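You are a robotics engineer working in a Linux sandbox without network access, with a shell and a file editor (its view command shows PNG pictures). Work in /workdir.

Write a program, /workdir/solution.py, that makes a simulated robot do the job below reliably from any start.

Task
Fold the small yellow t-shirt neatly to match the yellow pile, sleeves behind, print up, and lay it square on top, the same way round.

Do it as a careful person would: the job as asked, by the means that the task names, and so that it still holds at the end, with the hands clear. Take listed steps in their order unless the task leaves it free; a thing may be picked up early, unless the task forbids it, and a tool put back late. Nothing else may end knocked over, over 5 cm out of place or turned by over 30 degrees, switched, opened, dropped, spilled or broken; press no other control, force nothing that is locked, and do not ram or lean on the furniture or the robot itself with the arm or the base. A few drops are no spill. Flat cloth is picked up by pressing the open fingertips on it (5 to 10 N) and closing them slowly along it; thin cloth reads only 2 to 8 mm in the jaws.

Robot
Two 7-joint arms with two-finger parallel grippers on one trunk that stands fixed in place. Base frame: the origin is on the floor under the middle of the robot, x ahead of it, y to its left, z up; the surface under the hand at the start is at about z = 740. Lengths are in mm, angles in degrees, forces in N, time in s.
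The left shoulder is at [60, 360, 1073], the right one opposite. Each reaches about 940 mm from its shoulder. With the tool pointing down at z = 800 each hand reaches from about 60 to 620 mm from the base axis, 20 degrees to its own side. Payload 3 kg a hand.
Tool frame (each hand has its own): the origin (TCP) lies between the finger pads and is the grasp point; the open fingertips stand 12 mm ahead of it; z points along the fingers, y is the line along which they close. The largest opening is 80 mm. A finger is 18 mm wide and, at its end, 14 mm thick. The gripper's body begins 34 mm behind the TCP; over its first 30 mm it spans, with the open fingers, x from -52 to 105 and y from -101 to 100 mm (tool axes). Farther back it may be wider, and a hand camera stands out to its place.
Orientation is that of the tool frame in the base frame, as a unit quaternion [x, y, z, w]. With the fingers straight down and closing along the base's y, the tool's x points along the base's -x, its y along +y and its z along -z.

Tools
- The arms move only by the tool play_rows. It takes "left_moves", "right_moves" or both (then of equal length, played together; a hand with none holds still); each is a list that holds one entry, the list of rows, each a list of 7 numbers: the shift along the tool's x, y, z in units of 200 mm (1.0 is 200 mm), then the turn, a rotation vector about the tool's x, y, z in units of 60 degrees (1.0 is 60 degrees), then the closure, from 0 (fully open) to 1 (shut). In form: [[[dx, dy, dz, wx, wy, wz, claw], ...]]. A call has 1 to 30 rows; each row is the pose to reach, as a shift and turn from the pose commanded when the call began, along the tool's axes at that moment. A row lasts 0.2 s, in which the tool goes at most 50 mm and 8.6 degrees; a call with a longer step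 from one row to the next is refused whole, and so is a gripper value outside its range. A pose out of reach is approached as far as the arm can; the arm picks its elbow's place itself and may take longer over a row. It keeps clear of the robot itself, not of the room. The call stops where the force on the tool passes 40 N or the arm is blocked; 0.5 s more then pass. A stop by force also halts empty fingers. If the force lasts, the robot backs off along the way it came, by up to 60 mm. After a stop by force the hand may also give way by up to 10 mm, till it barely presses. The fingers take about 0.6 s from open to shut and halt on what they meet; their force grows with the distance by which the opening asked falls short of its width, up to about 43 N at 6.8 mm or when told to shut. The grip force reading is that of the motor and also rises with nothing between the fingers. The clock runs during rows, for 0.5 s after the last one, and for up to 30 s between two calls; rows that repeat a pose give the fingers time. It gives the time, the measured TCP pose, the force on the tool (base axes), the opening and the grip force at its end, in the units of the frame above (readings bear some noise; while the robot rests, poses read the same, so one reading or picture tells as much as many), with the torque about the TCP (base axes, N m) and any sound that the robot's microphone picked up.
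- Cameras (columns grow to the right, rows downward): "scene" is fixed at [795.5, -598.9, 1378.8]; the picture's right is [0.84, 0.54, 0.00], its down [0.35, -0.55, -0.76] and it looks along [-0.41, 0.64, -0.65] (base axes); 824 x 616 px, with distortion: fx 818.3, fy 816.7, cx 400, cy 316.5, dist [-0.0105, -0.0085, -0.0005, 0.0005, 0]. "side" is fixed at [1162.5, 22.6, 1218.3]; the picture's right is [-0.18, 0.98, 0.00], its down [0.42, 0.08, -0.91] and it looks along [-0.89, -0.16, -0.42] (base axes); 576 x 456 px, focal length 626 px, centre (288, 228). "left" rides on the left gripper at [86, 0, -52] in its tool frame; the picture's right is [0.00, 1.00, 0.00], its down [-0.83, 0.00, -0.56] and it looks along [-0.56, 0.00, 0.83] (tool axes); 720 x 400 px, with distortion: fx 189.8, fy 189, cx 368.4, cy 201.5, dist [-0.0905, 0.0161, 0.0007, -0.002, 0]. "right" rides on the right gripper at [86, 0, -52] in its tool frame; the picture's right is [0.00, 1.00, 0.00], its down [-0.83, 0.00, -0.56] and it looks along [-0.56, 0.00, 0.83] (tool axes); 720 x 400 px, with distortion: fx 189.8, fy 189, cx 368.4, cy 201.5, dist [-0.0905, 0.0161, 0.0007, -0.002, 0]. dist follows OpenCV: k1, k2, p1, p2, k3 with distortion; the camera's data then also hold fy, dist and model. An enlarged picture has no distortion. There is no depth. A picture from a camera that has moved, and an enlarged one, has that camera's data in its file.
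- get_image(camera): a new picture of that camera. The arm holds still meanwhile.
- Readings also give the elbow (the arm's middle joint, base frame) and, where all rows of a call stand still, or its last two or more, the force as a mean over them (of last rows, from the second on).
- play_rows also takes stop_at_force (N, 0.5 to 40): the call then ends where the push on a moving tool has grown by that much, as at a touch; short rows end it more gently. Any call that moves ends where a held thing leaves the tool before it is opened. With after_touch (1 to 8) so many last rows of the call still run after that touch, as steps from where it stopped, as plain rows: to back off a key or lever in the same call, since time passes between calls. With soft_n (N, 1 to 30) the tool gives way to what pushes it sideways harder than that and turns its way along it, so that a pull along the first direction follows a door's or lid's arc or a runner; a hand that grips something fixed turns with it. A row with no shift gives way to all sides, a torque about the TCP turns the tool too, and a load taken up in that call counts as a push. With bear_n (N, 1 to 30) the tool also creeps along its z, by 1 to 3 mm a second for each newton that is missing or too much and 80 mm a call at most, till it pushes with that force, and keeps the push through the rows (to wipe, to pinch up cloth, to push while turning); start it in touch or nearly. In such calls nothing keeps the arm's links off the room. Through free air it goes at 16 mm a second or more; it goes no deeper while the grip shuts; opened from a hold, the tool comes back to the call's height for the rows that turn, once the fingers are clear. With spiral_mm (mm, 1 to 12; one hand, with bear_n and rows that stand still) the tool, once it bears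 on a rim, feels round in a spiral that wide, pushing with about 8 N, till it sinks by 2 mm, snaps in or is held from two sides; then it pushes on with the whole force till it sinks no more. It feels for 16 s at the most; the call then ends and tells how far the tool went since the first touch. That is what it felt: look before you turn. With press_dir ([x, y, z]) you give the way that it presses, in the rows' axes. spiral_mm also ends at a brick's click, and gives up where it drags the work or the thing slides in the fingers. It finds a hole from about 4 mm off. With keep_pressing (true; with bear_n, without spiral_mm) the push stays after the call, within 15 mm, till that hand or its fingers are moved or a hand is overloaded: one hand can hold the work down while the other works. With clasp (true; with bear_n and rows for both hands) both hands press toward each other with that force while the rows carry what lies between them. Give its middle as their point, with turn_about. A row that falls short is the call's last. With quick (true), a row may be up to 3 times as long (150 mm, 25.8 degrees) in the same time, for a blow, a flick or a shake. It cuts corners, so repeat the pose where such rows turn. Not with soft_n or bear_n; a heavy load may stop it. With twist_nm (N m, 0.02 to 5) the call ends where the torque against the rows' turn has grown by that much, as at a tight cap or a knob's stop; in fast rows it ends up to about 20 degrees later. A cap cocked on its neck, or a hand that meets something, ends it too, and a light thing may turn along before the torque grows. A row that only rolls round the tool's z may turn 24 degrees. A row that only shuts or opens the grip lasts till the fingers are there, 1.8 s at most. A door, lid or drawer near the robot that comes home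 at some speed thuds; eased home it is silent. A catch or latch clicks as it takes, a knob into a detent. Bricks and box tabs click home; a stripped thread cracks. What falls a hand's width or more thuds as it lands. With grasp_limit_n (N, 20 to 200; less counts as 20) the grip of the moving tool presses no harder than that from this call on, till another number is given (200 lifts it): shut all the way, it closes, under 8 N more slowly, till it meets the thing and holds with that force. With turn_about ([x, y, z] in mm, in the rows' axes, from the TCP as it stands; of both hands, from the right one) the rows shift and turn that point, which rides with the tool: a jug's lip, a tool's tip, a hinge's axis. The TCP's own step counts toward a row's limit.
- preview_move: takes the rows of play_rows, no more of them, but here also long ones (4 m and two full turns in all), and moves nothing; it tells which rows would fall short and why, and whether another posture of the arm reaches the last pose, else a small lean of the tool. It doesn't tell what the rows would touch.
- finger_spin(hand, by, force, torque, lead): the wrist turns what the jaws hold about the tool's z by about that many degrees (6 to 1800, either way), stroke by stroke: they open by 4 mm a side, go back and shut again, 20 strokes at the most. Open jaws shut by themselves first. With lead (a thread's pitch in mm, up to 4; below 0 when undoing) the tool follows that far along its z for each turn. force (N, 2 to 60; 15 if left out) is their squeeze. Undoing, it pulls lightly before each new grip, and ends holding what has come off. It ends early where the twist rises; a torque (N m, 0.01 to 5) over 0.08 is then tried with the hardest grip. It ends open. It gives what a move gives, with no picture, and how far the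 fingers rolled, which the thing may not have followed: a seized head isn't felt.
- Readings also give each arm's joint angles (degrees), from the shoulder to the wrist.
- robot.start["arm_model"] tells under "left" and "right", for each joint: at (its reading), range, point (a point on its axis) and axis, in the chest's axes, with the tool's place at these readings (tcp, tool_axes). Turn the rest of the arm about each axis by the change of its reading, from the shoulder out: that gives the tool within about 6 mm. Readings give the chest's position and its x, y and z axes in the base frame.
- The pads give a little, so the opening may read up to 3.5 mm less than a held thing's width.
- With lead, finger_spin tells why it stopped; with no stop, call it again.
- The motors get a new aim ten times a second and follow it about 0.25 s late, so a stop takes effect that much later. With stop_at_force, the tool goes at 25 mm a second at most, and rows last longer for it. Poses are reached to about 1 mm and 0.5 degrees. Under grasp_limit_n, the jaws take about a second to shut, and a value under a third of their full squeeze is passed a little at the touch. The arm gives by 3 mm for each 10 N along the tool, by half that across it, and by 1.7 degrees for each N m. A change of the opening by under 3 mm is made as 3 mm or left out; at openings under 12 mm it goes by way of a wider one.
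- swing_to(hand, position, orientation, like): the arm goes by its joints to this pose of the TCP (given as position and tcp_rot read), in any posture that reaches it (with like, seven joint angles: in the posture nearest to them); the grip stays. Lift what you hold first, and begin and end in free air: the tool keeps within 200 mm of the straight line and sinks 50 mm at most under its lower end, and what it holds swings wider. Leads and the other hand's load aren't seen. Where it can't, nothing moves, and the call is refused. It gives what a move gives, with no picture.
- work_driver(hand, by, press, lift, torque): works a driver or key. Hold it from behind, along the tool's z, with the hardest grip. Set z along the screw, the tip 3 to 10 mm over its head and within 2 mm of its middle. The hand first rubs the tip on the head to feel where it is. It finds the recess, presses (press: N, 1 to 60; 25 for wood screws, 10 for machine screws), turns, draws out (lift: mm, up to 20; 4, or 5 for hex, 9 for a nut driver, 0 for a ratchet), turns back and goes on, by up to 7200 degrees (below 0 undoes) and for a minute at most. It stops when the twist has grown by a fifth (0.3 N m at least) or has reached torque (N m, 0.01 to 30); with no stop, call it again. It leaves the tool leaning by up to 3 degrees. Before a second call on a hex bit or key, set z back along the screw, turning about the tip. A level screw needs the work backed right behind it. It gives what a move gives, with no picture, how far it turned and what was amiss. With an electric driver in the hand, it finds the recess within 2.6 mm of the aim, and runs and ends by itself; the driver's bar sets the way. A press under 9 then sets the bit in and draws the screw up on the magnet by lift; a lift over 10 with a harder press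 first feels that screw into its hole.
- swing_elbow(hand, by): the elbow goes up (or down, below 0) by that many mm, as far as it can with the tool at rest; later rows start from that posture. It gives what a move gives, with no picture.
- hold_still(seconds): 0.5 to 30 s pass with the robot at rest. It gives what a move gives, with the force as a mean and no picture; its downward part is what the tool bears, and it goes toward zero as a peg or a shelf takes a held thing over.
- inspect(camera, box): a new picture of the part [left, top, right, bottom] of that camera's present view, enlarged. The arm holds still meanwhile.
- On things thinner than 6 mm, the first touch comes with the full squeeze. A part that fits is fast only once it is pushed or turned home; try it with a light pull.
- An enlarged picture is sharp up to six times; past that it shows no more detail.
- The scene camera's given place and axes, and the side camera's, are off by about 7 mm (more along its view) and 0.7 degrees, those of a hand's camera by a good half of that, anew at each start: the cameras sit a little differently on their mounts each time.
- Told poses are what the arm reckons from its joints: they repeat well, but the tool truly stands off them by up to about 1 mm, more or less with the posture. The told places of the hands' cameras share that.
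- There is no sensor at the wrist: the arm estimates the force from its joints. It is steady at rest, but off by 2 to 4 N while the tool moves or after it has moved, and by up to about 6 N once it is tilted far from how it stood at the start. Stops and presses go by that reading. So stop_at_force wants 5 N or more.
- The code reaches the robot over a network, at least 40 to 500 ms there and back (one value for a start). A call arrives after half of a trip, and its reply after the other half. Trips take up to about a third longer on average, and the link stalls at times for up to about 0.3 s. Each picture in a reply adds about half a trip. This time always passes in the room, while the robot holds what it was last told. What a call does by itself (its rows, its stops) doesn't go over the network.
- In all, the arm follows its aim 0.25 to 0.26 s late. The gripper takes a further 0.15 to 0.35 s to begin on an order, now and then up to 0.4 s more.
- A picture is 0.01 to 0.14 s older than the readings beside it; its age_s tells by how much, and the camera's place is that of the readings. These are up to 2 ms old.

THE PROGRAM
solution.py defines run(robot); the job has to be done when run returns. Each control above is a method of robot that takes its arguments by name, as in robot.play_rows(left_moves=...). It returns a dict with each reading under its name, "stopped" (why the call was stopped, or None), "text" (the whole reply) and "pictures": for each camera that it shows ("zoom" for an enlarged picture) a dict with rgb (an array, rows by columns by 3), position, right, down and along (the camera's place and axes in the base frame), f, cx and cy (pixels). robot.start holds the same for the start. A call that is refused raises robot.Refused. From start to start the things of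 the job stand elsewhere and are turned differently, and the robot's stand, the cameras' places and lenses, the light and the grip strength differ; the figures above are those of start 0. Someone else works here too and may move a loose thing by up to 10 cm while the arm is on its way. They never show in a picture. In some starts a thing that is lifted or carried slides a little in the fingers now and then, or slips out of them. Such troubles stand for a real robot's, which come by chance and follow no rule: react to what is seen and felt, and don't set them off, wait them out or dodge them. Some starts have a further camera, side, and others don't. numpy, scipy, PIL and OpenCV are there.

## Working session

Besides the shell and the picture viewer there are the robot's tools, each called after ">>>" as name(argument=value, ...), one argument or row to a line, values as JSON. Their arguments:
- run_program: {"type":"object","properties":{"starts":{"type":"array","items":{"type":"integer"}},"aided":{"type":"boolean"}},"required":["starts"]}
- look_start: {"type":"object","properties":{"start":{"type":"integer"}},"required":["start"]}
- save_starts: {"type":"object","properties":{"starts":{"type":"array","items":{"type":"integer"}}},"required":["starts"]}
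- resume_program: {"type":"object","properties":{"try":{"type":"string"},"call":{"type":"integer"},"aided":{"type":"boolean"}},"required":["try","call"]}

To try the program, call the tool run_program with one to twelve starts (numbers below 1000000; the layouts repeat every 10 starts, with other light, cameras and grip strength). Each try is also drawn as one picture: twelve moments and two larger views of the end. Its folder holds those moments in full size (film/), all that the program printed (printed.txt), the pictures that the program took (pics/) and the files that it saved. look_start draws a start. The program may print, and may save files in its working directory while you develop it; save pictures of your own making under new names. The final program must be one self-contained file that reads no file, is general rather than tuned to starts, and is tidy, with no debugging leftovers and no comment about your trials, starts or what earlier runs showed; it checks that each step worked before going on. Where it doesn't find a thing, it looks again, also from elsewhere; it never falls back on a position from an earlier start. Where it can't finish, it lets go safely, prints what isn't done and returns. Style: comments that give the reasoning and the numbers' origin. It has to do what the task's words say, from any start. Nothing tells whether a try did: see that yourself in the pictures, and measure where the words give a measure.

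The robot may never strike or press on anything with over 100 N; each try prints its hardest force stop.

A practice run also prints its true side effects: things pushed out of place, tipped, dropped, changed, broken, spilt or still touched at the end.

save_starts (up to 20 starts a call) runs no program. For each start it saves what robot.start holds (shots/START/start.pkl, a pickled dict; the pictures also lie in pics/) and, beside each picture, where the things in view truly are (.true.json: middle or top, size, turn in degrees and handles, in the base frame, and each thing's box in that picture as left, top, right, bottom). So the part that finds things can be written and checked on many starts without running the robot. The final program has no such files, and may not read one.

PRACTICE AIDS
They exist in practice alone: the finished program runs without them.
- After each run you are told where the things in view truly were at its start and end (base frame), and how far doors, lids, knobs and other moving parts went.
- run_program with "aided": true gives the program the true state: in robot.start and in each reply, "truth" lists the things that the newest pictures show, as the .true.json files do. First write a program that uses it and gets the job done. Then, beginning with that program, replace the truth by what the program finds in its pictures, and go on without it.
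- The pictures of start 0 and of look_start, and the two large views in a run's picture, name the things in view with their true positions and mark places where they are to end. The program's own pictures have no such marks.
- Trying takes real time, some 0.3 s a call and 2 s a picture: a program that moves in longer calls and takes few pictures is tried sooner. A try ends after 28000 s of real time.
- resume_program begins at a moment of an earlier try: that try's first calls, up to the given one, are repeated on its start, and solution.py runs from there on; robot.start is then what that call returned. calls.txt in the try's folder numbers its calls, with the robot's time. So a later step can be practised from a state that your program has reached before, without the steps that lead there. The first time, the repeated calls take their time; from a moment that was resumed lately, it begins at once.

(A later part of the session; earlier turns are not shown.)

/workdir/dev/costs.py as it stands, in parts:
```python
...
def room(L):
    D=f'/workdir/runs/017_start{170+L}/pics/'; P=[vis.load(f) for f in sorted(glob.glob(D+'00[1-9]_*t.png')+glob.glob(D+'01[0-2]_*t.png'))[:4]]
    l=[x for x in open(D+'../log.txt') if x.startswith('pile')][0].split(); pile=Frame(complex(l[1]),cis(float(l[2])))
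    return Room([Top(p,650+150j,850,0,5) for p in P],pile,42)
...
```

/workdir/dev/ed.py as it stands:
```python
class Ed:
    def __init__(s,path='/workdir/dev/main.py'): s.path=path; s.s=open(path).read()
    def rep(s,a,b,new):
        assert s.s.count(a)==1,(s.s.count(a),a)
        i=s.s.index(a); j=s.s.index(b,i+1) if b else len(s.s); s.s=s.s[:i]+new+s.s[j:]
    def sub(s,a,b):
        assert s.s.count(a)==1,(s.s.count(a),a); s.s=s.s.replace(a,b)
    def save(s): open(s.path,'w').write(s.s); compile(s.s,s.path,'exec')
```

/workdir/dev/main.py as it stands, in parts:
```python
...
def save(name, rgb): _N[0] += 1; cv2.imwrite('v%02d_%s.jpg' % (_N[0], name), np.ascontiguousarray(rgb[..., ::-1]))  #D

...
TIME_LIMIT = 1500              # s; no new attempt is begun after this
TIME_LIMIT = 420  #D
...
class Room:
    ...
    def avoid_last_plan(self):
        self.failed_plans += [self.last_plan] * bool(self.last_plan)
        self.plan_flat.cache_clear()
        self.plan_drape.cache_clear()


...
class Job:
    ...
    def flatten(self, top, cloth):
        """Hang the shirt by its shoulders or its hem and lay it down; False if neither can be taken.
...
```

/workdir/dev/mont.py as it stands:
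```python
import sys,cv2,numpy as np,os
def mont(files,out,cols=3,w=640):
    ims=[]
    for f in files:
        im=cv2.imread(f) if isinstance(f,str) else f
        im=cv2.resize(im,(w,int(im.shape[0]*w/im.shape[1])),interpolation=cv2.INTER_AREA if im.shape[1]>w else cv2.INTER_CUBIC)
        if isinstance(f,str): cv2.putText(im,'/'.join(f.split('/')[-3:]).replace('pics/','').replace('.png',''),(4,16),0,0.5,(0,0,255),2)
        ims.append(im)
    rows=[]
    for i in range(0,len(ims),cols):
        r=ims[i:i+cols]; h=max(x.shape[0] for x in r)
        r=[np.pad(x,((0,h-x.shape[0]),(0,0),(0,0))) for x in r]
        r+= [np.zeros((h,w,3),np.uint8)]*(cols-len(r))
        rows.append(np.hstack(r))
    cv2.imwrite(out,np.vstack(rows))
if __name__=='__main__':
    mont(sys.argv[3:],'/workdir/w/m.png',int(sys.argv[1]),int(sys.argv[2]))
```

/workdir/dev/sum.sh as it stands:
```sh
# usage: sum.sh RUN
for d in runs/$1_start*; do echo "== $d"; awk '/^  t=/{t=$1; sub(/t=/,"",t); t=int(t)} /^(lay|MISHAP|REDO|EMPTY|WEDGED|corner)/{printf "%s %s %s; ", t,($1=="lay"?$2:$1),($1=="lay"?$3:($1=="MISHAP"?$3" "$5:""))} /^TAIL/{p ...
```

View /workdir/w/m.png

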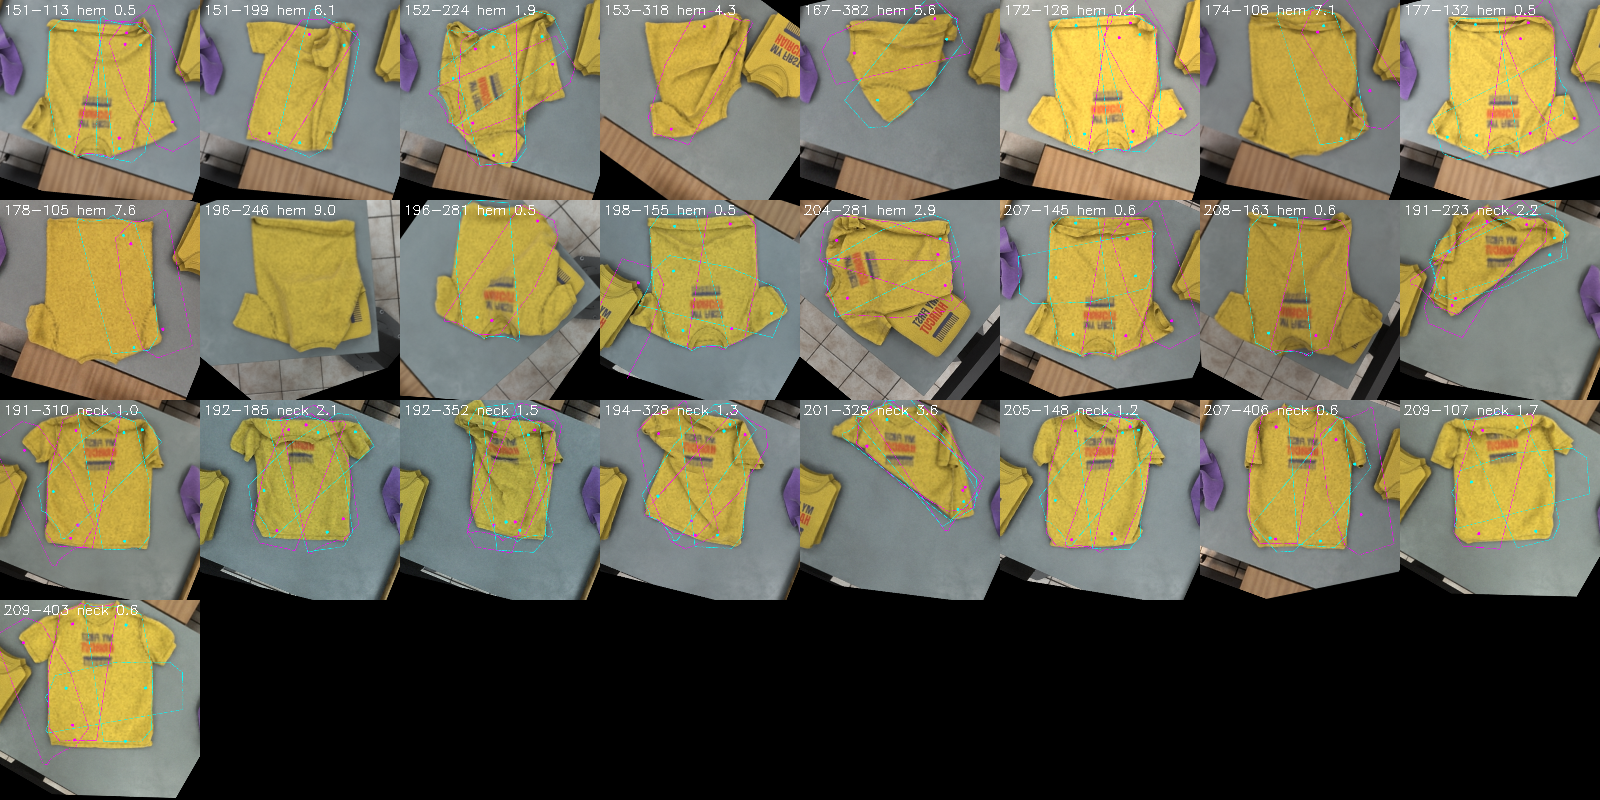

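```bash
cd /workdir; python3 dev/mock.py 41 1 -1 | tail -1; grep -E '^(lay|CREASE|  page|  plans|  end)' w/mock41/log.txt | head -24 | cut -c1-170; cat /tmp/m1.txt | tail -6 | cut -c1-300; python3 dev/mont.py 3 450 $(ls w/mock41/v*.jpg | sed -n '6,10p') w/mock41/plan.png
```

```text
41 cpu 33.1 robot 437
  plans ends left [1, -1] [3.8, 2.0]
lay ends 2.04 left (726+184j) 76.0 -1 start v -340.0 end 0.0 span inf
CREASE 1 shift (25.6+37.38j) flaws [3.3 0.5 2.1 0.7 1.3 1.9 4.7 0.9] band 96.0 level True
CREASE -1 shift (5.6+54.86j) flaws [0.6 1.8 2.2 0.4 0.3 2.7 2.3 1.1] band 96.0 level True
  end neck [661.+378.j 484.+238.j] flaw -0.0 cost 1.34 left print up True
  plans hem right [1] [8.5, 9.5]
  plans hem left [1] [4.1, 4.8]
  plans neck left [1] [7.3, 7.9, 9.4]
  plans hem right [-1] [4.1, 4.8]
  plans hem left [-1] [8.6, 9.4]
  plans neck left [-1] [9.2, 9.4, 11.0]
  end neck [661.+378.j 484.+238.j] flaw -0.0 cost 83360.74 right print up True
lay neck 7.34 left (396+310j) 72.0 1 start v -375.0 end 0.0 span 224.94
CREASE 1 shift (-36.51+32.94j) flaws [1.1 0.8 0.6 0.6 1.8 1.6 1.1 1. ] band 101.0 level True
CREASE -1 shift (-38.69+29.56j) flaws [1.  0.7 0.5 0.7 1.9 1.5 0.9 1. ] band 101.0 level True
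  end hem [753.+336.j 668. +79.j] flaw 5 cost 0.18 left print up True
  plans hem right [1] [8.5, 9.5]
  end hem [753.+336.j 668. +79.j] flaw 5 cost 1296431.05 right print up True
lay hem 8.5 right (654+88j) -46.0 1 start v -415.0 end 0.0 span 270.76
CREASE -1 shift 0j flaws [0.1 0.1 0.1 0.  0.  0.  1.7 0.7] band 44.0 level False
  end hem [570.+196.j 760.  +4.j] flaw 0.8113796 cost 0.38 left print up True
  end hem [570.+196.j 760.  +4.j] flaw 0.8113796 cost 16380.25 right print up True
lay hem 8.5 right (654+88j) -46.0 1 start v -415.0 end 0.0 span 270.08
CREASE -1 shift 0j flaws [0.1 0.1 0.1 0.  0.  0.  1.7 0.7] band 44.0 level False
OK 44 cpu 18.4 robot 180 
 [0 1] ends 1.88 l -1 v-340.0 s0.0; neck 3.41 l -1 v-315.0 s-30.0; hem 4.44 l 1 v-415.0 s0.0; drape 2.98 r 1 v-259.0 s-208.0; waist cost 2.41; 
Not done: the shirt is not folded and on the pile. 44 cpu 33.3 robot 430 
 [1 -1] ends 1.88 l -1 v-340.0 s0.0; neck 7.64 l 1 v-375.0 s0.0; hem 8.98 r 1 v-415.0 s0.0; hem 4.5 r -1 v-415.0 s0.0; hem 9.21 l -1 v-415.0 s0.0; hem 4.5 r -1 v-415.0 s0.0; ends 1.89 l -1 v-340.0 s0.0; neck 7.64 l 1 v-375.0 s0.0; hem 8.98 r 1 v-415.0 s0.0; hem 4.5 r -1 v-415.0 s0.0; hem 9.21 l -1 v
OK 44 cpu 11.0 robot 155 
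 [1 0] ends 1.88 l -1 v-340.0 s0.0; hem 4.44 l 1 v-415.0 s0.0; drape 2.98 r 1 v-259.0 s-208.0; waist cost 2.41; 
```

View /workdir/w/m.png

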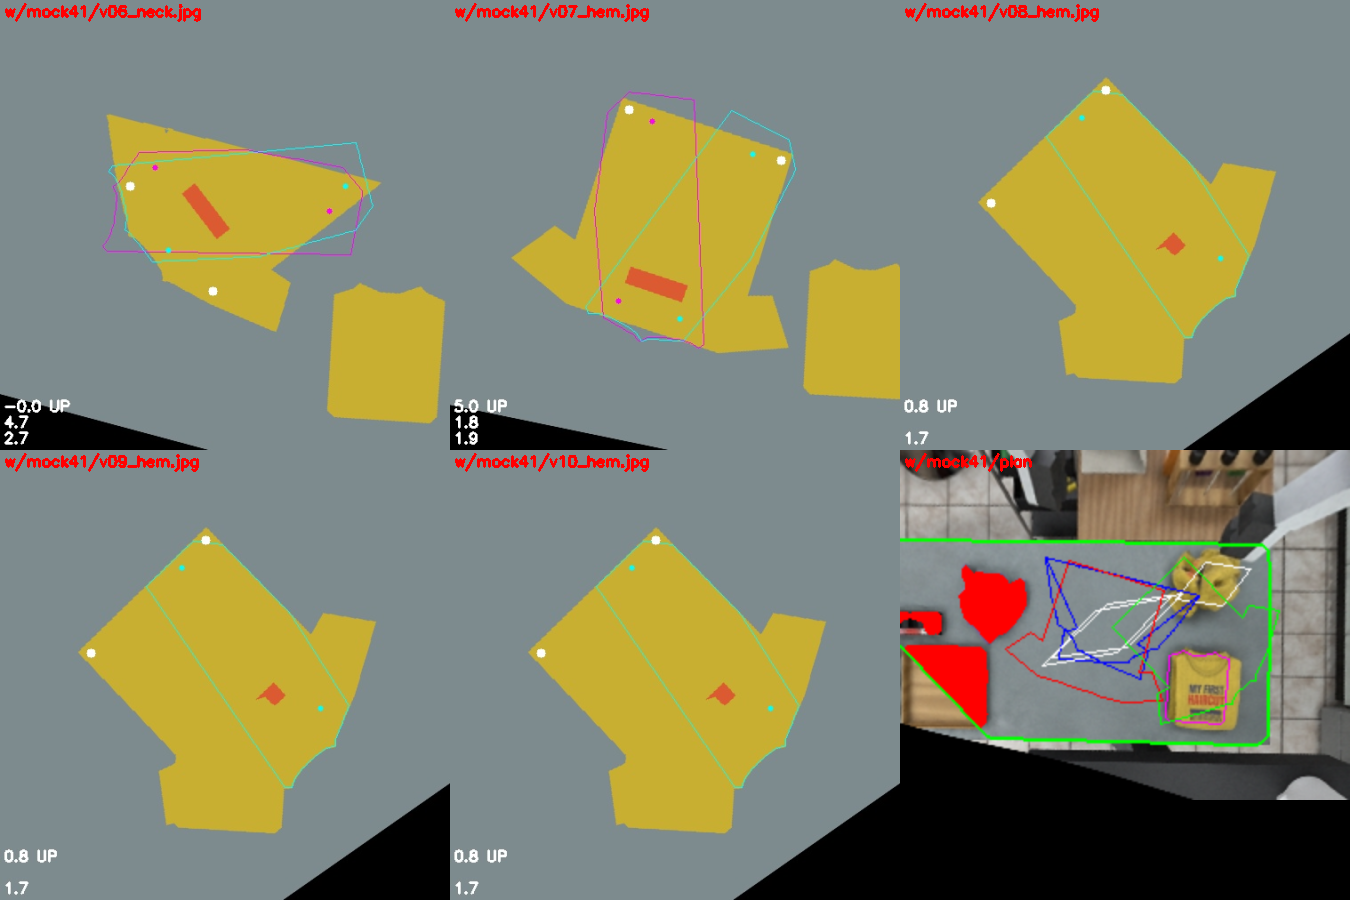

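```bash
cd /workdir; cat > /tmp/e.py <<'E'
from ed import Ed
e=Ed()
e.sub("""            self.setbacks += 1
            if self.setbacks > 5 or not self.flatten(top, cloth):""","""            self.setbacks += 1
            if self.setbacks > 3:
                self.room.avoid_last_plan()
            if self.setbacks > 5 or not self.flatten(top, cloth):""")
e.sub("while arms.reading['t'] < TIME_LIMIT or self.strip:","while arms.reading['t'] < TIME_LIMIT or self.strip:")
e.sub("> TIME_LIMIT + 40: raise SystemExit","> TIME_LIMIT + 70: raise SystemExit")
e.sub("TIME_LIMIT = 420  #D","TIME_LIMIT = 400  #D")
e.save()
E
PYTHONPATH=/workdir/dev python3 /tmp/e.py; python3 dev/mock.py 40 0 1; grep -A12 -m1 'waist cost' w/mock40/log.txt | cut -c1-200; tail -12 w/mock40/log.txt | cut -c1-200; cp dev/main.py dev/main_v8.py; cp dev/main.py solution.py
```

```text
The shirt lies folded on the pile.
40 cpu 13.3 robot 169
waist cost 0.77
  t=131.4 swing right [np.float64(523.380335761246), np.float64(53.64887892488659), np.float64(890.0)] [-0.2, -21.3, 3.8, 139.6, 1.5, 61.8, 2.6] None
  t=132.3 (1 rows) R [523.  54. 890.] y34 w50.0 F[0, 0, 7] j3 4 e4 L [ 318.  729. 1070.] y55 w80.0 F[0, 0, 7] j3 6 e0
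  t=135.8 swing left [np.float64(619.7534002612344), np.float64(119.78796133017437), np.float64(890.0)] [21.6, 1.9, 6.4, 118.5, -0.3, 59.6, 28.1] None
  t=135.8 ELBOW left 216.19 216.19 [np.float64(619.7534002612344), np.float64(119.78796133017437), np.float64(890.0)] None
  t=138.1 (8 rows) R [523.  54. 757.] y34 w50.0 F[0, 0, 7] j3 4 e4 L [620. 120. 757.] y-146 w50.0 F[0, 0, 7] j3 6 e24
  t=139.0 (1 rows) L [620. 120. 757.] y-146 w5 F[0, 0, 7] j3 6 e24 R [523.  54. 757.] y34 w5 F[0, 0, 7] j3 4 e4
  t=139.9 (1 rows) L [620. 120. 772.] y-146 w5 F[0, 0, 7] j3 6 e24 R [523.  54. 772.] y34 w5 F[0, 0, 7] j3 4 e4
  t=144.2 (18 rows) L [ 505. -103. 1044.] y-85 w5 F[0, 0, 7] j3 6 e25 R [ 515. -219. 1044.] y95 w5 F[0, 0, 7] j3 4 e-38
  t=149.5 (23 rows) L [ 275. -122.  932.] y-85 w45.0 F[0, 0, 7] j3 6 e13 R [ 284. -238.  932.] y95 w45.0 F[0, 0, 7] j3 4 e-35
  t=153.0 swing left [np.float64(428.9617799804697), np.float64(-29.2367122639304), np.float64(890.0)] [21.6, 1.9, 6.4, 118.5, -0.3, 59.6, 28.1] None
  t=153.9 (1 rows) L [429. -29. 890.] y-85 w36.0 F[0, 0, 7] j3 6 e18 R [ 284. -238.  932.] y95 w45.0 F[0, 0, 7] j3 4 e-35
  t=157.4 swing right [np.float64(450.87961880473296), np.float64(-299.34892661432514), np.float64(890.0)] [-0.2, -21.3, 3.8, 139.6, 1.5, 61.8, 2.6] None
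  t=138.1 (8 rows) R [523.  54. 757.] y34 w50.0 F[0, 0, 7] j3 4 e4 L [620. 120. 757.] y-146 w50.0 F[0, 0, 7] j3 6 e24
  t=139.0 (1 rows) L [620. 120. 757.] y-146 w5 F[0, 0, 7] j3 6 e24 R [523.  54. 757.] y34 w5 F[0, 0, 7] j3 4 e4
  t=139.9 (1 rows) L [620. 120. 772.] y-146 w5 F[0, 0, 7] j3 6 e24 R [523.  54. 772.] y34 w5 F[0, 0, 7] j3 4 e4
  t=144.2 (18 rows) L [ 505. -103. 1044.] y-85 w5 F[0, 0, 7] j3 6 e25 R [ 515. -219. 1044.] y95 w5 F[0, 0, 7] j3 4 e-38
  t=149.5 (23 rows) L [ 275. -122.  932.] y-85 w45.0 F[0, 0, 7] j3 6 e13 R [ 284. -238.  932.] y95 w45.0 F[0, 0, 7] j3 4 e-35
  t=153.0 swing left [np.float64(428.9617799804697), np.float64(-29.2367122639304), np.float64(890.0)] [21.6, 1.9, 6.4, 118.5, -0.3, 59.6, 28.1] None
  t=153.9 (1 rows) L [429. -29. 890.] y-85 w36.0 F[0, 0, 7] j3 6 e18 R [ 284. -238.  932.] y95 w45.0 F[0, 0, 7] j3 4 e-35
  t=157.4 swing right [np.float64(450.87961880473296), np.float64(-299.34892661432514), np.float64(890.0)] [-0.2, -21.3, 3.8, 139.6, 1.5, 61.8, 2.6] None
  t=158.3 (1 rows) L [429. -29. 890.] y-85 w36.0 F[0, 0, 7] j3 6 e18 R [ 451. -299.  890.] y95 w36.0 F[0, 0, 7] j3 4 e-28
  t=162.2 (16 rows) L [429. -29. 890.] y-85 w36.0 F[0, 0, 7] j3 6 e18 R [ 451. -299.  890.] y95 w36.0 F[0, 0, 7] j3 4 e-28
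  t=165.7 swing left [np.float64(318.10939635797075), np.float64(728.6184199300462), np.float64(1070.0)] [21.6, 1.9, 6.4, 118.5, -0.3, 59.6, 28.1] None
  t=169.2 swing right [np.float64(318.10939635797075), np.float64(-728.6184199300462), np.float64(1070.0)] [-0.2, -21.3, 3.8, 139.6, 1.5, 61.8, 2.6] None
```

>>> run_program(
  starts=[220,221,222,223,224,225,226,227,228,229,233,236],
  aided=true,
)

```text
start 220: the program ran to its end; ended at 305 s after 93 calls; force stops 0; side effects: none; picture: runs/020_start220/film.png
truly, at the start (base frame, mm): small yellow t-shirt middle [663.0, -218.0, 770.0], its own corners (two of the hem, then the upper outer ends) [[629.0, -236.0, 747.0], [657.0, -237.0, 741.0], [725.0, -300.0, 741.0], [628.0, -120.0, 741.0]], the middle of its top edge [704.0, -190.0, 741.0], 21% lying open; folded yellow t-shirt middle [382.0, -171.0, 771.0], turned -86.0 degrees; folded yellow t-shirt middle [394.0, -165.0, 750.0], turned -88.0 degrees
truly, at the end (base frame, mm): small yellow t-shirt middle [376.0, -173.0, 798.0], its own corners (two of the hem, then the upper outer ends) [[444.0, -129.0, 786.0], [443.0, -185.0, 786.0], [411.0, -123.0, 814.0], [426.0, -194.0, 801.0]], the middle of its top edge [494.0, -188.0, 783.0], 27% lying open; green cuticle gel bottle middle [295.0, 788.0, 777.0], turned -85.0 degrees; blue primer bottle middle [385.0, 788.0, 777.0], turned -96.0 degrees; white top coat bottle middle [475.0, 788.0, 777.0], turned -86.0 degrees; bamboo towel tray middle [380.0, 620.0, 751.0], turned -90.0 degrees; black bottle holder middle [570.0, 752.0, 751.0], turned -90.0 degrees
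The shirt lies folded on the pile.

start 221: the program ran to its end; ended at 259 s after 88 calls; force stops 0; side effects: none; picture: runs/020_start221/film.png
truly, at the start (base frame, mm): small yellow t-shirt middle [699.0, -44.0, 770.0], its own corners (two of the hem, then the upper outer ends) [[665.0, -61.0, 747.0], [692.0, -62.0, 741.0], [760.0, -127.0, 741.0], [666.0, 55.0, 741.0]], the middle of its top edge [740.0, -16.0, 741.0], 21% lying open; folded yellow t-shirt middle [388.0, -41.0, 771.0], turned -93.0 degrees; folded yellow t-shirt middle [398.0, -41.0, 750.0], turned -96.0 degrees
truly, at the end (base frame, mm): small yellow t-shirt middle [383.0, -45.0, 799.0], its own corners (two of the hem, then the upper outer ends) [[454.0, -15.0, 790.0], [445.0, -93.0, 784.0], [437.0, -23.0, 796.0], [447.0, -84.0, 799.0]], the middle of its top edge [494.0, -50.0, 783.0], 27% lying open; bamboo towel tray middle [380.0, 720.0, 751.0], turned -90.0 degrees; blue primer bottle middle [385.0, 888.0, 777.0], turned -96.0 degrees; white top coat bottle middle [475.0, 888.0, 777.0], turned -86.0 degrees; red color coat bottle middle [430.0, 954.0, 777.0], turned -93.0 degrees; black bottle holder middle [570.0, 852.0, 751.0], turned -90.0 degrees
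Starting over: the pile has been moved
The shirt lies folded on the pile.

start 222: the program ran to its end; ended at 267 s after 85 calls; force stops 0; side effects: none; picture: runs/020_start222/film.png
truly, at the start (base frame, mm): small yellow t-shirt middle [692.0, -65.0, 770.0], its own corners (two of the hem, then the upper outer ends) [[654.0, -68.0, 747.0], [679.0, -80.0, 741.0], [716.0, -166.0, 741.0], [700.0, 38.0, 741.0]], the middle of its top edge [741.0, -56.0, 741.0], 21% lying open; folded yellow t-shirt middle [371.0, 6.0, 771.0], turned -95.0 degrees; folded yellow t-shirt middle [381.0, 4.0, 750.0], turned -98.0 degrees
truly, at the end (base frame, mm): small yellow t-shirt middle [375.0, 4.0, 798.0], its own corners (two of the hem, then the upper outer ends) [[436.0, 36.0, 783.0], [437.0, -34.0, 786.0], [445.0, 14.0, 782.0], [448.0, -17.0, 797.0]], the middle of its top edge [492.0, -4.0, 773.0], 29% lying open; bamboo towel tray middle [380.0, 770.0, 751.0], turned -90.0 degrees; green cuticle gel bottle middle [295.0, 938.0, 777.0], turned -85.0 degrees; blue primer bottle middle [385.0, 938.0, 777.0], turned -96.0 degrees; white top coat bottle middle [475.0, 938.0, 777.0], turned -86.0 degrees; pink base coat bottle middle [340.0, 1004.0, 777.0], turned -87.0 degrees; red color coat bottle middle [430.0, 1004.0, 777.0], turned -93.0 degrees; black bottle holder middle [570.0, 902.0, 751.0], turned -90.0 degrees
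The shirt lies folded on the pile.

start 223: the program ran to its end; ended at 434 s after 133 calls; force stops 0; side effects: none; picture: runs/020_start223/film.png
truly, at the start (base frame, mm): small yellow t-shirt middle [719.0, 203.0, 771.0], its own corners (two of the hem, then the upper outer ends) [[683.0, 192.0, 747.0], [709.0, 186.0, 741.0], [763.0, 109.0, 741.0], [707.0, 306.0, 741.0]], the middle of its top edge [765.0, 221.0, 741.0], 22% lying open; folded yellow t-shirt middle [423.0, 229.0, 771.0], turned -94.0 degrees; folded yellow t-shirt middle [433.0, 228.0, 750.0], turned -97.0 degrees; black bottle pump middle [1002.0, 129.0, 816.0], turned 0.0 degrees
truly, at the end (base frame, mm): small yellow t-shirt middle [676.0, 154.0, 750.0], its own corners (two of the hem, then the upper outer ends) [[616.0, 333.0, 759.0], [583.0, 337.0, 742.0], [793.0, 96.0, 743.0], [664.0, 12.0, 751.0]], the middle of its top edge [736.0, -15.0, 719.0], 43% lying open; bamboo towel tray middle [430.0, 970.0, 751.0], turned -90.0 degrees
Starting over: the arms would meet
Starting over: the arms would meet
Not done: the shirt is not folded and on the pile.

start 224: the program ran to its end; ended at 246 s after 75 calls; force stops 0; side effects: none; picture: runs/020_start224/film.png
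truly, at the start (base frame, mm): small yellow t-shirt middle [662.0, 45.0, 770.0], its own corners (two of the hem, then the upper outer ends) [[624.0, 40.0, 747.0], [650.0, 30.0, 741.0], [691.0, -54.0, 741.0], [665.0, 149.0, 741.0]], the middle of its top edge [710.0, 56.0, 741.0], 21% lying open; folded yellow t-shirt middle [388.0, 2.0, 771.0], turned -94.0 degrees; folded yellow t-shirt middle [398.0, 2.0, 750.0], turned -96.0 degrees; black bottle pump middle [952.0, 79.0, 816.0], turned 0.0 degrees
truly, at the end (base frame, mm): small yellow t-shirt middle [386.0, 2.0, 797.0], its own corners (two of the hem, then the upper outer ends) [[471.0, 38.0, 785.0], [468.0, -52.0, 803.0], [440.0, 42.0, 792.0], [463.0, -14.0, 796.0]], the middle of its top edge [489.0, -16.0, 783.0], 27% lying open; bamboo towel tray middle [380.0, 770.0, 751.0], turned -90.0 degrees; black bottle holder middle [570.0, 902.0, 751.0], turned -90.0 degrees
The shirt lies folded on the pile.

start 225: the program ran to its end; ended at 438 s after 132 calls; force stops 0; side effects: none; picture: runs/020_start225/film.png
truly, at the start (base frame, mm): small yellow t-shirt middle [731.0, -117.0, 770.0], its own corners (two of the hem, then the upper outer ends) [[697.0, -134.0, 747.0], [724.0, -135.0, 741.0], [792.0, -200.0, 741.0], [698.0, -18.0, 741.0]], the middle of its top edge [772.0, -89.0, 741.0], 22% lying open; folded yellow t-shirt middle [430.0, -63.0, 771.0], turned -84.0 degrees; folded yellow t-shirt middle [441.0, -54.0, 750.0], turned -86.0 degrees
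truly, at the end (base frame, mm): small yellow t-shirt middle [419.0, -62.0, 797.0], its own corners (two of the hem, then the upper outer ends) [[489.0, 3.0, 784.0], [503.0, -116.0, 786.0], [454.0, -24.0, 786.0], [479.0, -106.0, 805.0]], the middle of its top edge [531.0, -48.0, 783.0], 27% lying open; bamboo towel tray middle [430.0, 720.0, 751.0], turned -90.0 degrees; white top coat bottle middle [525.0, 888.0, 777.0], turned -86.0 degrees
The shirt lies folded on the pile.

start 226: the program ran to its end; ended at 470 s after 139 calls; force stops 0; side effects: none; picture: runs/020_start226/film.png
truly, at the start (base frame, mm): small yellow t-shirt middle [721.0, -224.0, 770.0], its own corners (two of the hem, then the upper outer ends) [[689.0, -203.0, 747.0], [702.0, -228.0, 741.0], [679.0, -318.0, 741.0], [790.0, -147.0, 741.0]], the middle of its top edge [765.0, -246.0, 741.0], 22% lying open; folded yellow t-shirt middle [472.0, -56.0, 771.0], turned -139.0 degrees; folded yellow t-shirt middle [478.0, -64.0, 750.0], turned -142.0 degrees
truly, at the end (base frame, mm): small yellow t-shirt middle [691.0, 24.0, 752.0], its own corners (two of the hem, then the upper outer ends) [[585.0, 176.0, 743.0], [606.0, 230.0, 742.0], [751.0, -44.0, 752.0], [691.0, -108.0, 742.0]], the middle of its top edge [730.0, -155.0, 751.0], 45% lying open
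Starting over: the sides don't fold evenly
Starting over: the print is not up

start 227: the program ran to its end; ended at 242 s after 72 calls; force stops 0; side effects: none; picture: runs/020_start227/film.png
truly, at the start (base frame, mm): small yellow t-shirt middle [659.0, -272.0, 770.0], its own corners (two of the hem, then the upper outer ends) [[629.0, -295.0, 747.0], [656.0, -291.0, 741.0], [735.0, -342.0, 741.0], [609.0, -181.0, 741.0]], the middle of its top edge [695.0, -237.0, 741.0], 21% lying open; folded yellow t-shirt middle [375.0, -236.0, 771.0], turned -91.0 degrees; folded yellow t-shirt middle [385.0, -234.0, 750.0], turned -93.0 degrees
truly, at the end (base frame, mm): small yellow t-shirt middle [373.0, -236.0, 798.0], its own corners (two of the hem, then the upper outer ends) [[455.0, -209.0, 783.0], [425.0, -281.0, 792.0], [441.0, -208.0, 797.0], [447.0, -270.0, 795.0]], the middle of its top edge [485.0, -234.0, 783.0], 27% lying open; pink base coat bottle middle [340.0, 754.0, 777.0], turned -87.0 degrees; green cuticle gel bottle middle [295.0, 688.0, 777.0], turned -85.0 degrees; blue primer bottle middle [385.0, 688.0, 777.0], turned -96.0 degrees; red color coat bottle middle [430.0, 754.0, 777.0], turned -93.0 degrees; white top coat bottle middle [475.0, 688.0, 777.0], turned -86.0 degrees; bamboo towel tray middle [380.0, 520.0, 751.0], turned -90.0 degrees; black bottle holder middle [570.0, 652.0, 751.0], turned -90.0 degrees
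The shirt lies folded on the pile.

start 228: the program ran to its end; ended at 435 s after 147 calls; force stops 0; side effects: none; picture: runs/020_start228/film.png
truly, at the start (base frame, mm): small yellow t-shirt middle [678.0, 50.0, 770.0], its own corners (two of the hem, then the upper outer ends) [[640.0, 47.0, 747.0], [665.0, 35.0, 741.0], [702.0, -50.0, 741.0], [685.0, 153.0, 741.0]], the middle of its top edge [727.0, 59.0, 741.0], 21% lying open; black bottle pump middle [952.0, -21.0, 816.0], turned 0.0 degrees; folded yellow t-shirt middle [359.0, 22.0, 771.0], turned -87.0 degrees; folded yellow t-shirt middle [369.0, 27.0, 750.0], turned -90.0 degrees; black bottle pump middle [952.0, 54.0, 816.0], turned 0.0 degrees; black bottle pump middle [952.0, 129.0, 816.0], turned 0.0 degrees
truly, at the end (base frame, mm): small yellow t-shirt middle [646.0, 168.0, 748.0], its own corners (two of the hem, then the upper outer ends) [[605.0, 394.0, 742.0], [546.0, 374.0, 742.0], [724.0, 87.0, 741.0], [624.0, 47.0, 745.0]], the middle of its top edge [707.0, -4.0, 749.0], 47% lying open; bamboo towel tray middle [380.0, 820.0, 751.0], turned -90.0 degrees
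Starting over: the left arm fell short
Starting over: the left arm fell short
Starting over: the left arm fell short
Starting over: the left arm fell short
Starting over: the left arm fell short
Not done: the shirt is not folded and on the pile.

start 229: the program ran to its end; ended at 193 s after 66 calls; force stops 0; side effects: none; picture: runs/020_start229/film.png
truly, at the start (base frame, mm): small yellow t-shirt middle [644.0, -107.0, 771.0], its own corners (two of the hem, then the upper outer ends) [[610.0, -124.0, 747.0], [637.0, -125.0, 741.0], [705.0, -190.0, 741.0], [611.0, -8.0, 741.0]], the middle of its top edge [685.0, -79.0, 741.0], 21% lying open; folded yellow t-shirt middle [383.0, -195.0, 771.0], turned -87.0 degrees; folded yellow t-shirt middle [394.0, -189.0, 750.0], turned -90.0 degrees; black bottle pump middle [952.0, -71.0, 816.0], turned 0.0 degrees; purple towel middle [644.0, 478.0, 761.0], its own corners [[745.0, 556.0, 746.0], [662.0, 473.0, 742.0], [703.0, 387.0, 743.0], [509.0, 494.0, 743.0]], 29% lying open; black bottle pump middle [952.0, -146.0, 816.0], turned 0.0 degrees
truly, at the end (base frame, mm): small yellow t-shirt middle [373.0, -200.0, 798.0], its own corners (two of the hem, then the upper outer ends) [[452.0, -183.0, 792.0], [473.0, -214.0, 786.0], [424.0, -147.0, 797.0], [434.0, -245.0, 807.0]], the middle of its top edge [478.0, -213.0, 787.0], 24% lying open; green cuticle gel bottle middle [295.0, 788.0, 777.0], turned -85.0 degrees; blue primer bottle middle [385.0, 788.0, 777.0], turned -96.0 degrees; pink base coat bottle middle [340.0, 854.0, 777.0], turned -87.0 degrees; white top coat bottle middle [475.0, 788.0, 777.0], turned -86.0 degrees; bamboo towel tray middle [380.0, 620.0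, 751.0], turned -90.0 degrees; black bottle holder middle [570.0, 752.0, 751.0], turned -90.0 degrees
The shirt lies folded on the pile.

start 233: the program ran to its end; ended at 467 s after 146 calls; force stops 0; side effects: none; picture: runs/020_start233/film.png
truly, at the start (base frame, mm): small yellow t-shirt middle [719.0, 203.0, 771.0], its own corners (two of the hem, then the upper outer ends) [[682.0, 193.0, 747.0], [709.0, 186.0, 741.0], [763.0, 110.0, 741.0], [706.0, 306.0, 741.0]], the middle of its top edge [765.0, 222.0, 741.0], 22% lying open; folded yellow t-shirt middle [423.0, 229.0, 771.0], turned -94.0 degrees; folded yellow t-shirt middle [433.0, 228.0, 750.0], turned -97.0 degrees
truly, at the end (base frame, mm): small yellow t-shirt middle [593.0, 276.0, 781.0], its own corners (two of the hem, then the upper outer ends) [[671.0, 295.0, 742.0], [619.0, 293.0, 741.0], [520.0, 333.0, 767.0], [588.0, 212.0, 833.0]], the middle of its top edge [600.0, 292.0, 819.0], 17% lying open; bamboo towel tray middle [430.0, 970.0, 751.0], turned -90.0 degrees
Starting over: the arms would meet
Not done: the shirt is not folded and on the pile.

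start 236: the program ran to its end; ended at 421 s after 140 calls; force stops 0; side effects: none; picture: runs/020_start236/film.png
truly, at the start (base frame, mm): small yellow t-shirt middle [721.0, -224.0, 770.0], its own corners (two of the hem, then the upper outer ends) [[689.0, -203.0, 747.0], [702.0, -227.0, 741.0], [679.0, -318.0, 741.0], [790.0, -146.0, 741.0]], the middle of its top edge [765.0, -246.0, 741.0], 22% lying open; folded yellow t-shirt middle [472.0, -56.0, 771.0], turned -139.0 degrees; folded yellow t-shirt middle [478.0, -64.0, 750.0], turned -142.0 degrees
truly, at the end (base frame, mm): small yellow t-shirt middle [793.0, 109.0, 752.0], its own corners (two of the hem, then the upper outer ends) [[831.0, 119.0, 781.0], [892.0, 303.0, 763.0], [618.0, 221.0, 743.0], [828.0, -91.0, 748.0]], the middle of its top edge [692.0, 18.0, 742.0], 56% lying open
Starting over: the arms would meet
Not done: the shirt is not folded and on the pile.
```

```bash
cd /workdir; bash dev/sum.sh 020 | cut -c1-1100; python3 dev/mont.py 7 235 $(ls runs/020_*/v*_end.jpg)
```

```text
== runs/020_start220
T269 T434 66 ends 1.26; 82 corner ; T398 T360 T435 171 ends 1.27; 210 neck 1.85; 239 drape 1.38; STRIP  [ 3.  5.  9. 13. 12.  9.] flaws [ 0.5 -0.2  0.5  0.3  0.5  0.1]; END [-114.7  107.2] [-87.7  97.8] size 222.0 185.0 band (18+20j) flaws [0.2 0.3 0.  0.1 0.4 0.8 0.1] top 824.0; 
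== runs/020_start221
T307 T452 58 ends 2.04; 76 MISHAP pile been; 121 neck 7.3; 152 drape 7.19; STRIP  [ 6.  7.  8.  9.  7. 11.] flaws [ 0.4 -0.4  0.5  0.2  0.2  0.3]; END [-110.4  110.1] [-91.6 102.3] size 220.0 194.0 band (14+3j) flaws [0.  0.5 0.1 0.5 0.6 0.2 0.2] top 825.0; END [-110.8  109.7] [-89.4  97.6] size 221.0 187.0 band (13+3j) flaws [0.1 0.3 0.1 0.2 0.5 0.1 0.2] top 825.0; 
== runs/020_start222
T264 T472 67 ends 1.96; 112 neck 3.42; 145 hem 4.15; 181 drape 3.07; STRIP  [ 5.  9. 13. 17. 13.  6.] flaws [ 0.7 -0.3  0.3  0.3  0.1  0.1]; END [-123.3  102.4] [-101.7   99.6] size 226.0 201.0 band (7+2j) flaws [0.6 0.5 0.2 0.9 0.8 0.2 0.2] top 821.0; END [-123.   102.5] [-97.   92.2] size 225.0 189.0 band (7+2j) flaws [0.6 0.3 0.2 0.3 0.5 0.3 0.2] top 821.0; 
== runs/020_start223
T238 T453 60 ends 6.65; 75 corner ; T430 105 ends 6.09; 122 corner ; T450 154 ends 6.56; 169 corner ; T463 204 ends 6.83; 243 sleeves 15.68; 271 hem 29.09; 271 MISHAP arms meet; T453 296 ends 6.66; 331 sleeves 6.1; 360 hem 19.73; 397 drape 10.95; STRIP  [-5.  4.  1. -5.  2. -2.] flaws [0.2 0.3 0.6 0.5 0.4 1.4]; 421 REDO ; 421 REDO ; 421 REDO ; 421 REDO ; 429 MISHAP arms meet; 
== runs/020_start224
T235 T448 60 ends 2.21; 104 neck 7.9; 139 hem 9.29; 172 drape 3.12; STRIP  [ 8.  8.  8. 10. 11. 13.] flaws [ 0.5 -0.5  0.8  0.4  0.5  0.2]; END [-111.   106.5] [-99.   99.5] size 218.0 198.0 band (17+8j) flaws [0.2 0.4 0.2 0.8 0.8 0.4 0. ] top 821.0; 
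== runs/020_start225
T253 T434 65 ends 1.73; 100 hem 4.54; 138 hem 4.54; 169 hem 7.39; 204 hem 4.63; 245 hem 7.82; 259 corner ; T411 290 ends 1.63; 325 hem 4.54; 357 drape 1.96; STRIP  [ 4.  8.  8.  8. 10.  6.] flaws [ 0.4 -0.3  0.2  0.1  0.3  0.1]; END [-105.7  109.2] [-100.5   88.7] size 215.0 189.0 band (20-6j) flaws [0.3 0.5 0.4 0.3 0.4 0.  0.2] top 820.0; END [-106.1  109.4] [-96.1  88. ] size 216.0 184.0 band (20-6j) flaws [0.2 0.2 0.4 0.1 0.3 0.1 0.2] top 820.0; 
== runs/020_start226
T267 T452 66 ends 3.75; 81 corner ; T414 109 ends 3.76; 135 hem 10.5; 164 drape 4.88; STRIP  [-3. -4. 23. -2. -1.  2.] flaws [ 0.9  0.2  1.5  0.4 -0.   0.3]; 184 REDO ; 184 REDO ; 184 REDO ; 184 REDO ; 184 MISHAP sides fold; 208 corner ; T428 235 ends 3.75; 250 corner ; T413 279 ends 3.77; 293 corner ; T473 321 ends 3.75; 358 sleeves 5.67; 389 hem 10.26; 418 drape 6.14; STRIP  [ 3.  6. 18.  5.  5. 12.] flaws [ 0.7 -0.2  1.1  0.6  0.4  0.4]; 439 REDO ; 448 drape 15.34; 464 MISHAP print not; 
== runs/020_start227
T242 T448 75 ends 1.61; 127 neck 3.12; 162 drape 0.9; STRIP  [ 4.  6.  6.  9. 11.  6.] flaws [ 0.4 -0.3  0.3  0.1  0.5  0.1]; END [-120.2  111.9] [-100.1   99.9] size 232.0 200.0 band (14-5j) flaws [0.5 0.4 0.6 0.9 0.7 0.3 0.3] top 819.0; 
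== runs/020_start228
T244 T443 63 ends 1.65; 105 neck 11.24; 145 hem 12.17; 179 drape 2.57; STRIP  [-5.  2.  5.  8. 16. 22.] flaws [0.8 0.3 0.8 0.4 0.3 0.1]; 215 MISHAP left fell; STRIP  [-5.  2.  4.  8. 15. 22.] flaws [0.8 0.3 0.8 0.4 0.3 0.1]; 256 MISHAP left fell; STRIP  [-5.  2.  5.  8. 16. 22.] flaws [0.8 0.3 0.8 0.4 0.3 0.1]; 273 REDO ; 289 drape 3.29; STRIP  [-7. -2. -0.  7. 16. 19.] flaws [0.7 0.4 0.8 0.5 0.4 0.2]; 320 MISHAP left fell; STRIP  [-7. -3. -1.  7. 16. 19.] flaws [0.7 0.4 0.9 0.4 0.4 0.2]; 355 MISHAP left fell; STRIP  [-7. -2. -0.  7. 16. 18.] flaws [0.7 0.4 0.8 0.4 0.4 0.2]; 376 REDO ; 387 drape 3.66; STRIP  [-7.  2.  3. 13. 20. 23.] flaws [0.9 0.5 1.2 0.3 0.3 0.2]; 405 REDO ; 405 REDO ; 424 MISHAP left fell; 
== runs/020_start229
T259 T423 59 ends 1.1; 91 hem 0.87; 128 drape 0.84; STRIP  [ 8. 10. -4. -8. -6. -4.] flaws [0.4 0.5 0.5 0.3 0.6 0.1]; END [-102.3  107.8] [-82.6  99.4] size 210.0 182.0 band (26+8j) flaws [0.4 0.4 0.7 0.1 0.7 0.  0.8] top 826.0; 
== runs/020_start233
T231 T444 73 ends 7.29; 88 corner ; T414 118 ends 6.49; 154 sleeves 6.44; 180 hem 22.39; 210 hem 22.39; 241 hem 23.89; 269 hem 25.2; 300 drape 13.84; STRIP  [-14.   6.   4.   7.   8.  17.] flaws [ 0.6  0.9  1.3  0.9 -0.1  0.1]; 323 REDO ; 323 REDO ; 323 REDO ; 323 REDO ; END [-123.1  105.2] [-93.1 104.4] size 228.0 197.0 band (8-15j) flaws [0.6 0.6 0.4 0.7 0.9 1.1 0.3] top 822.0; END [-122.3  106. ] [-90.9  97.1] size 228.0 188.0 band (10-16j) flaws [0.6 0.3 0.4 0.3 0.5 1.1 0.4] top 822.0; T167 T332 457 MISHAP arms meet; 
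== runs/020_start236
T285 T467 62 ends 3.9; 78 corner ; T463 108 ends 3.9; 145 sleeves 26.16; 174 hem 31.8; 203 drape 5.21; STRIP  [3. 6. 5. 5. 6. 6.] flaws [ 0.2 -0.2  0.   0.2  0.4  0.3]; END [-119.9  106.5] [-101.2   89. ] size 226.0 190.0 band (9+1j) flaws [0.4 0.5 0.2 0.4 0.4 0.4 0. ] top 820.0; 270 MISHAP arms meet; T120 T241 T433 357 ends 3.89; 373 corner ; T401 401 ends 3.92; 
```

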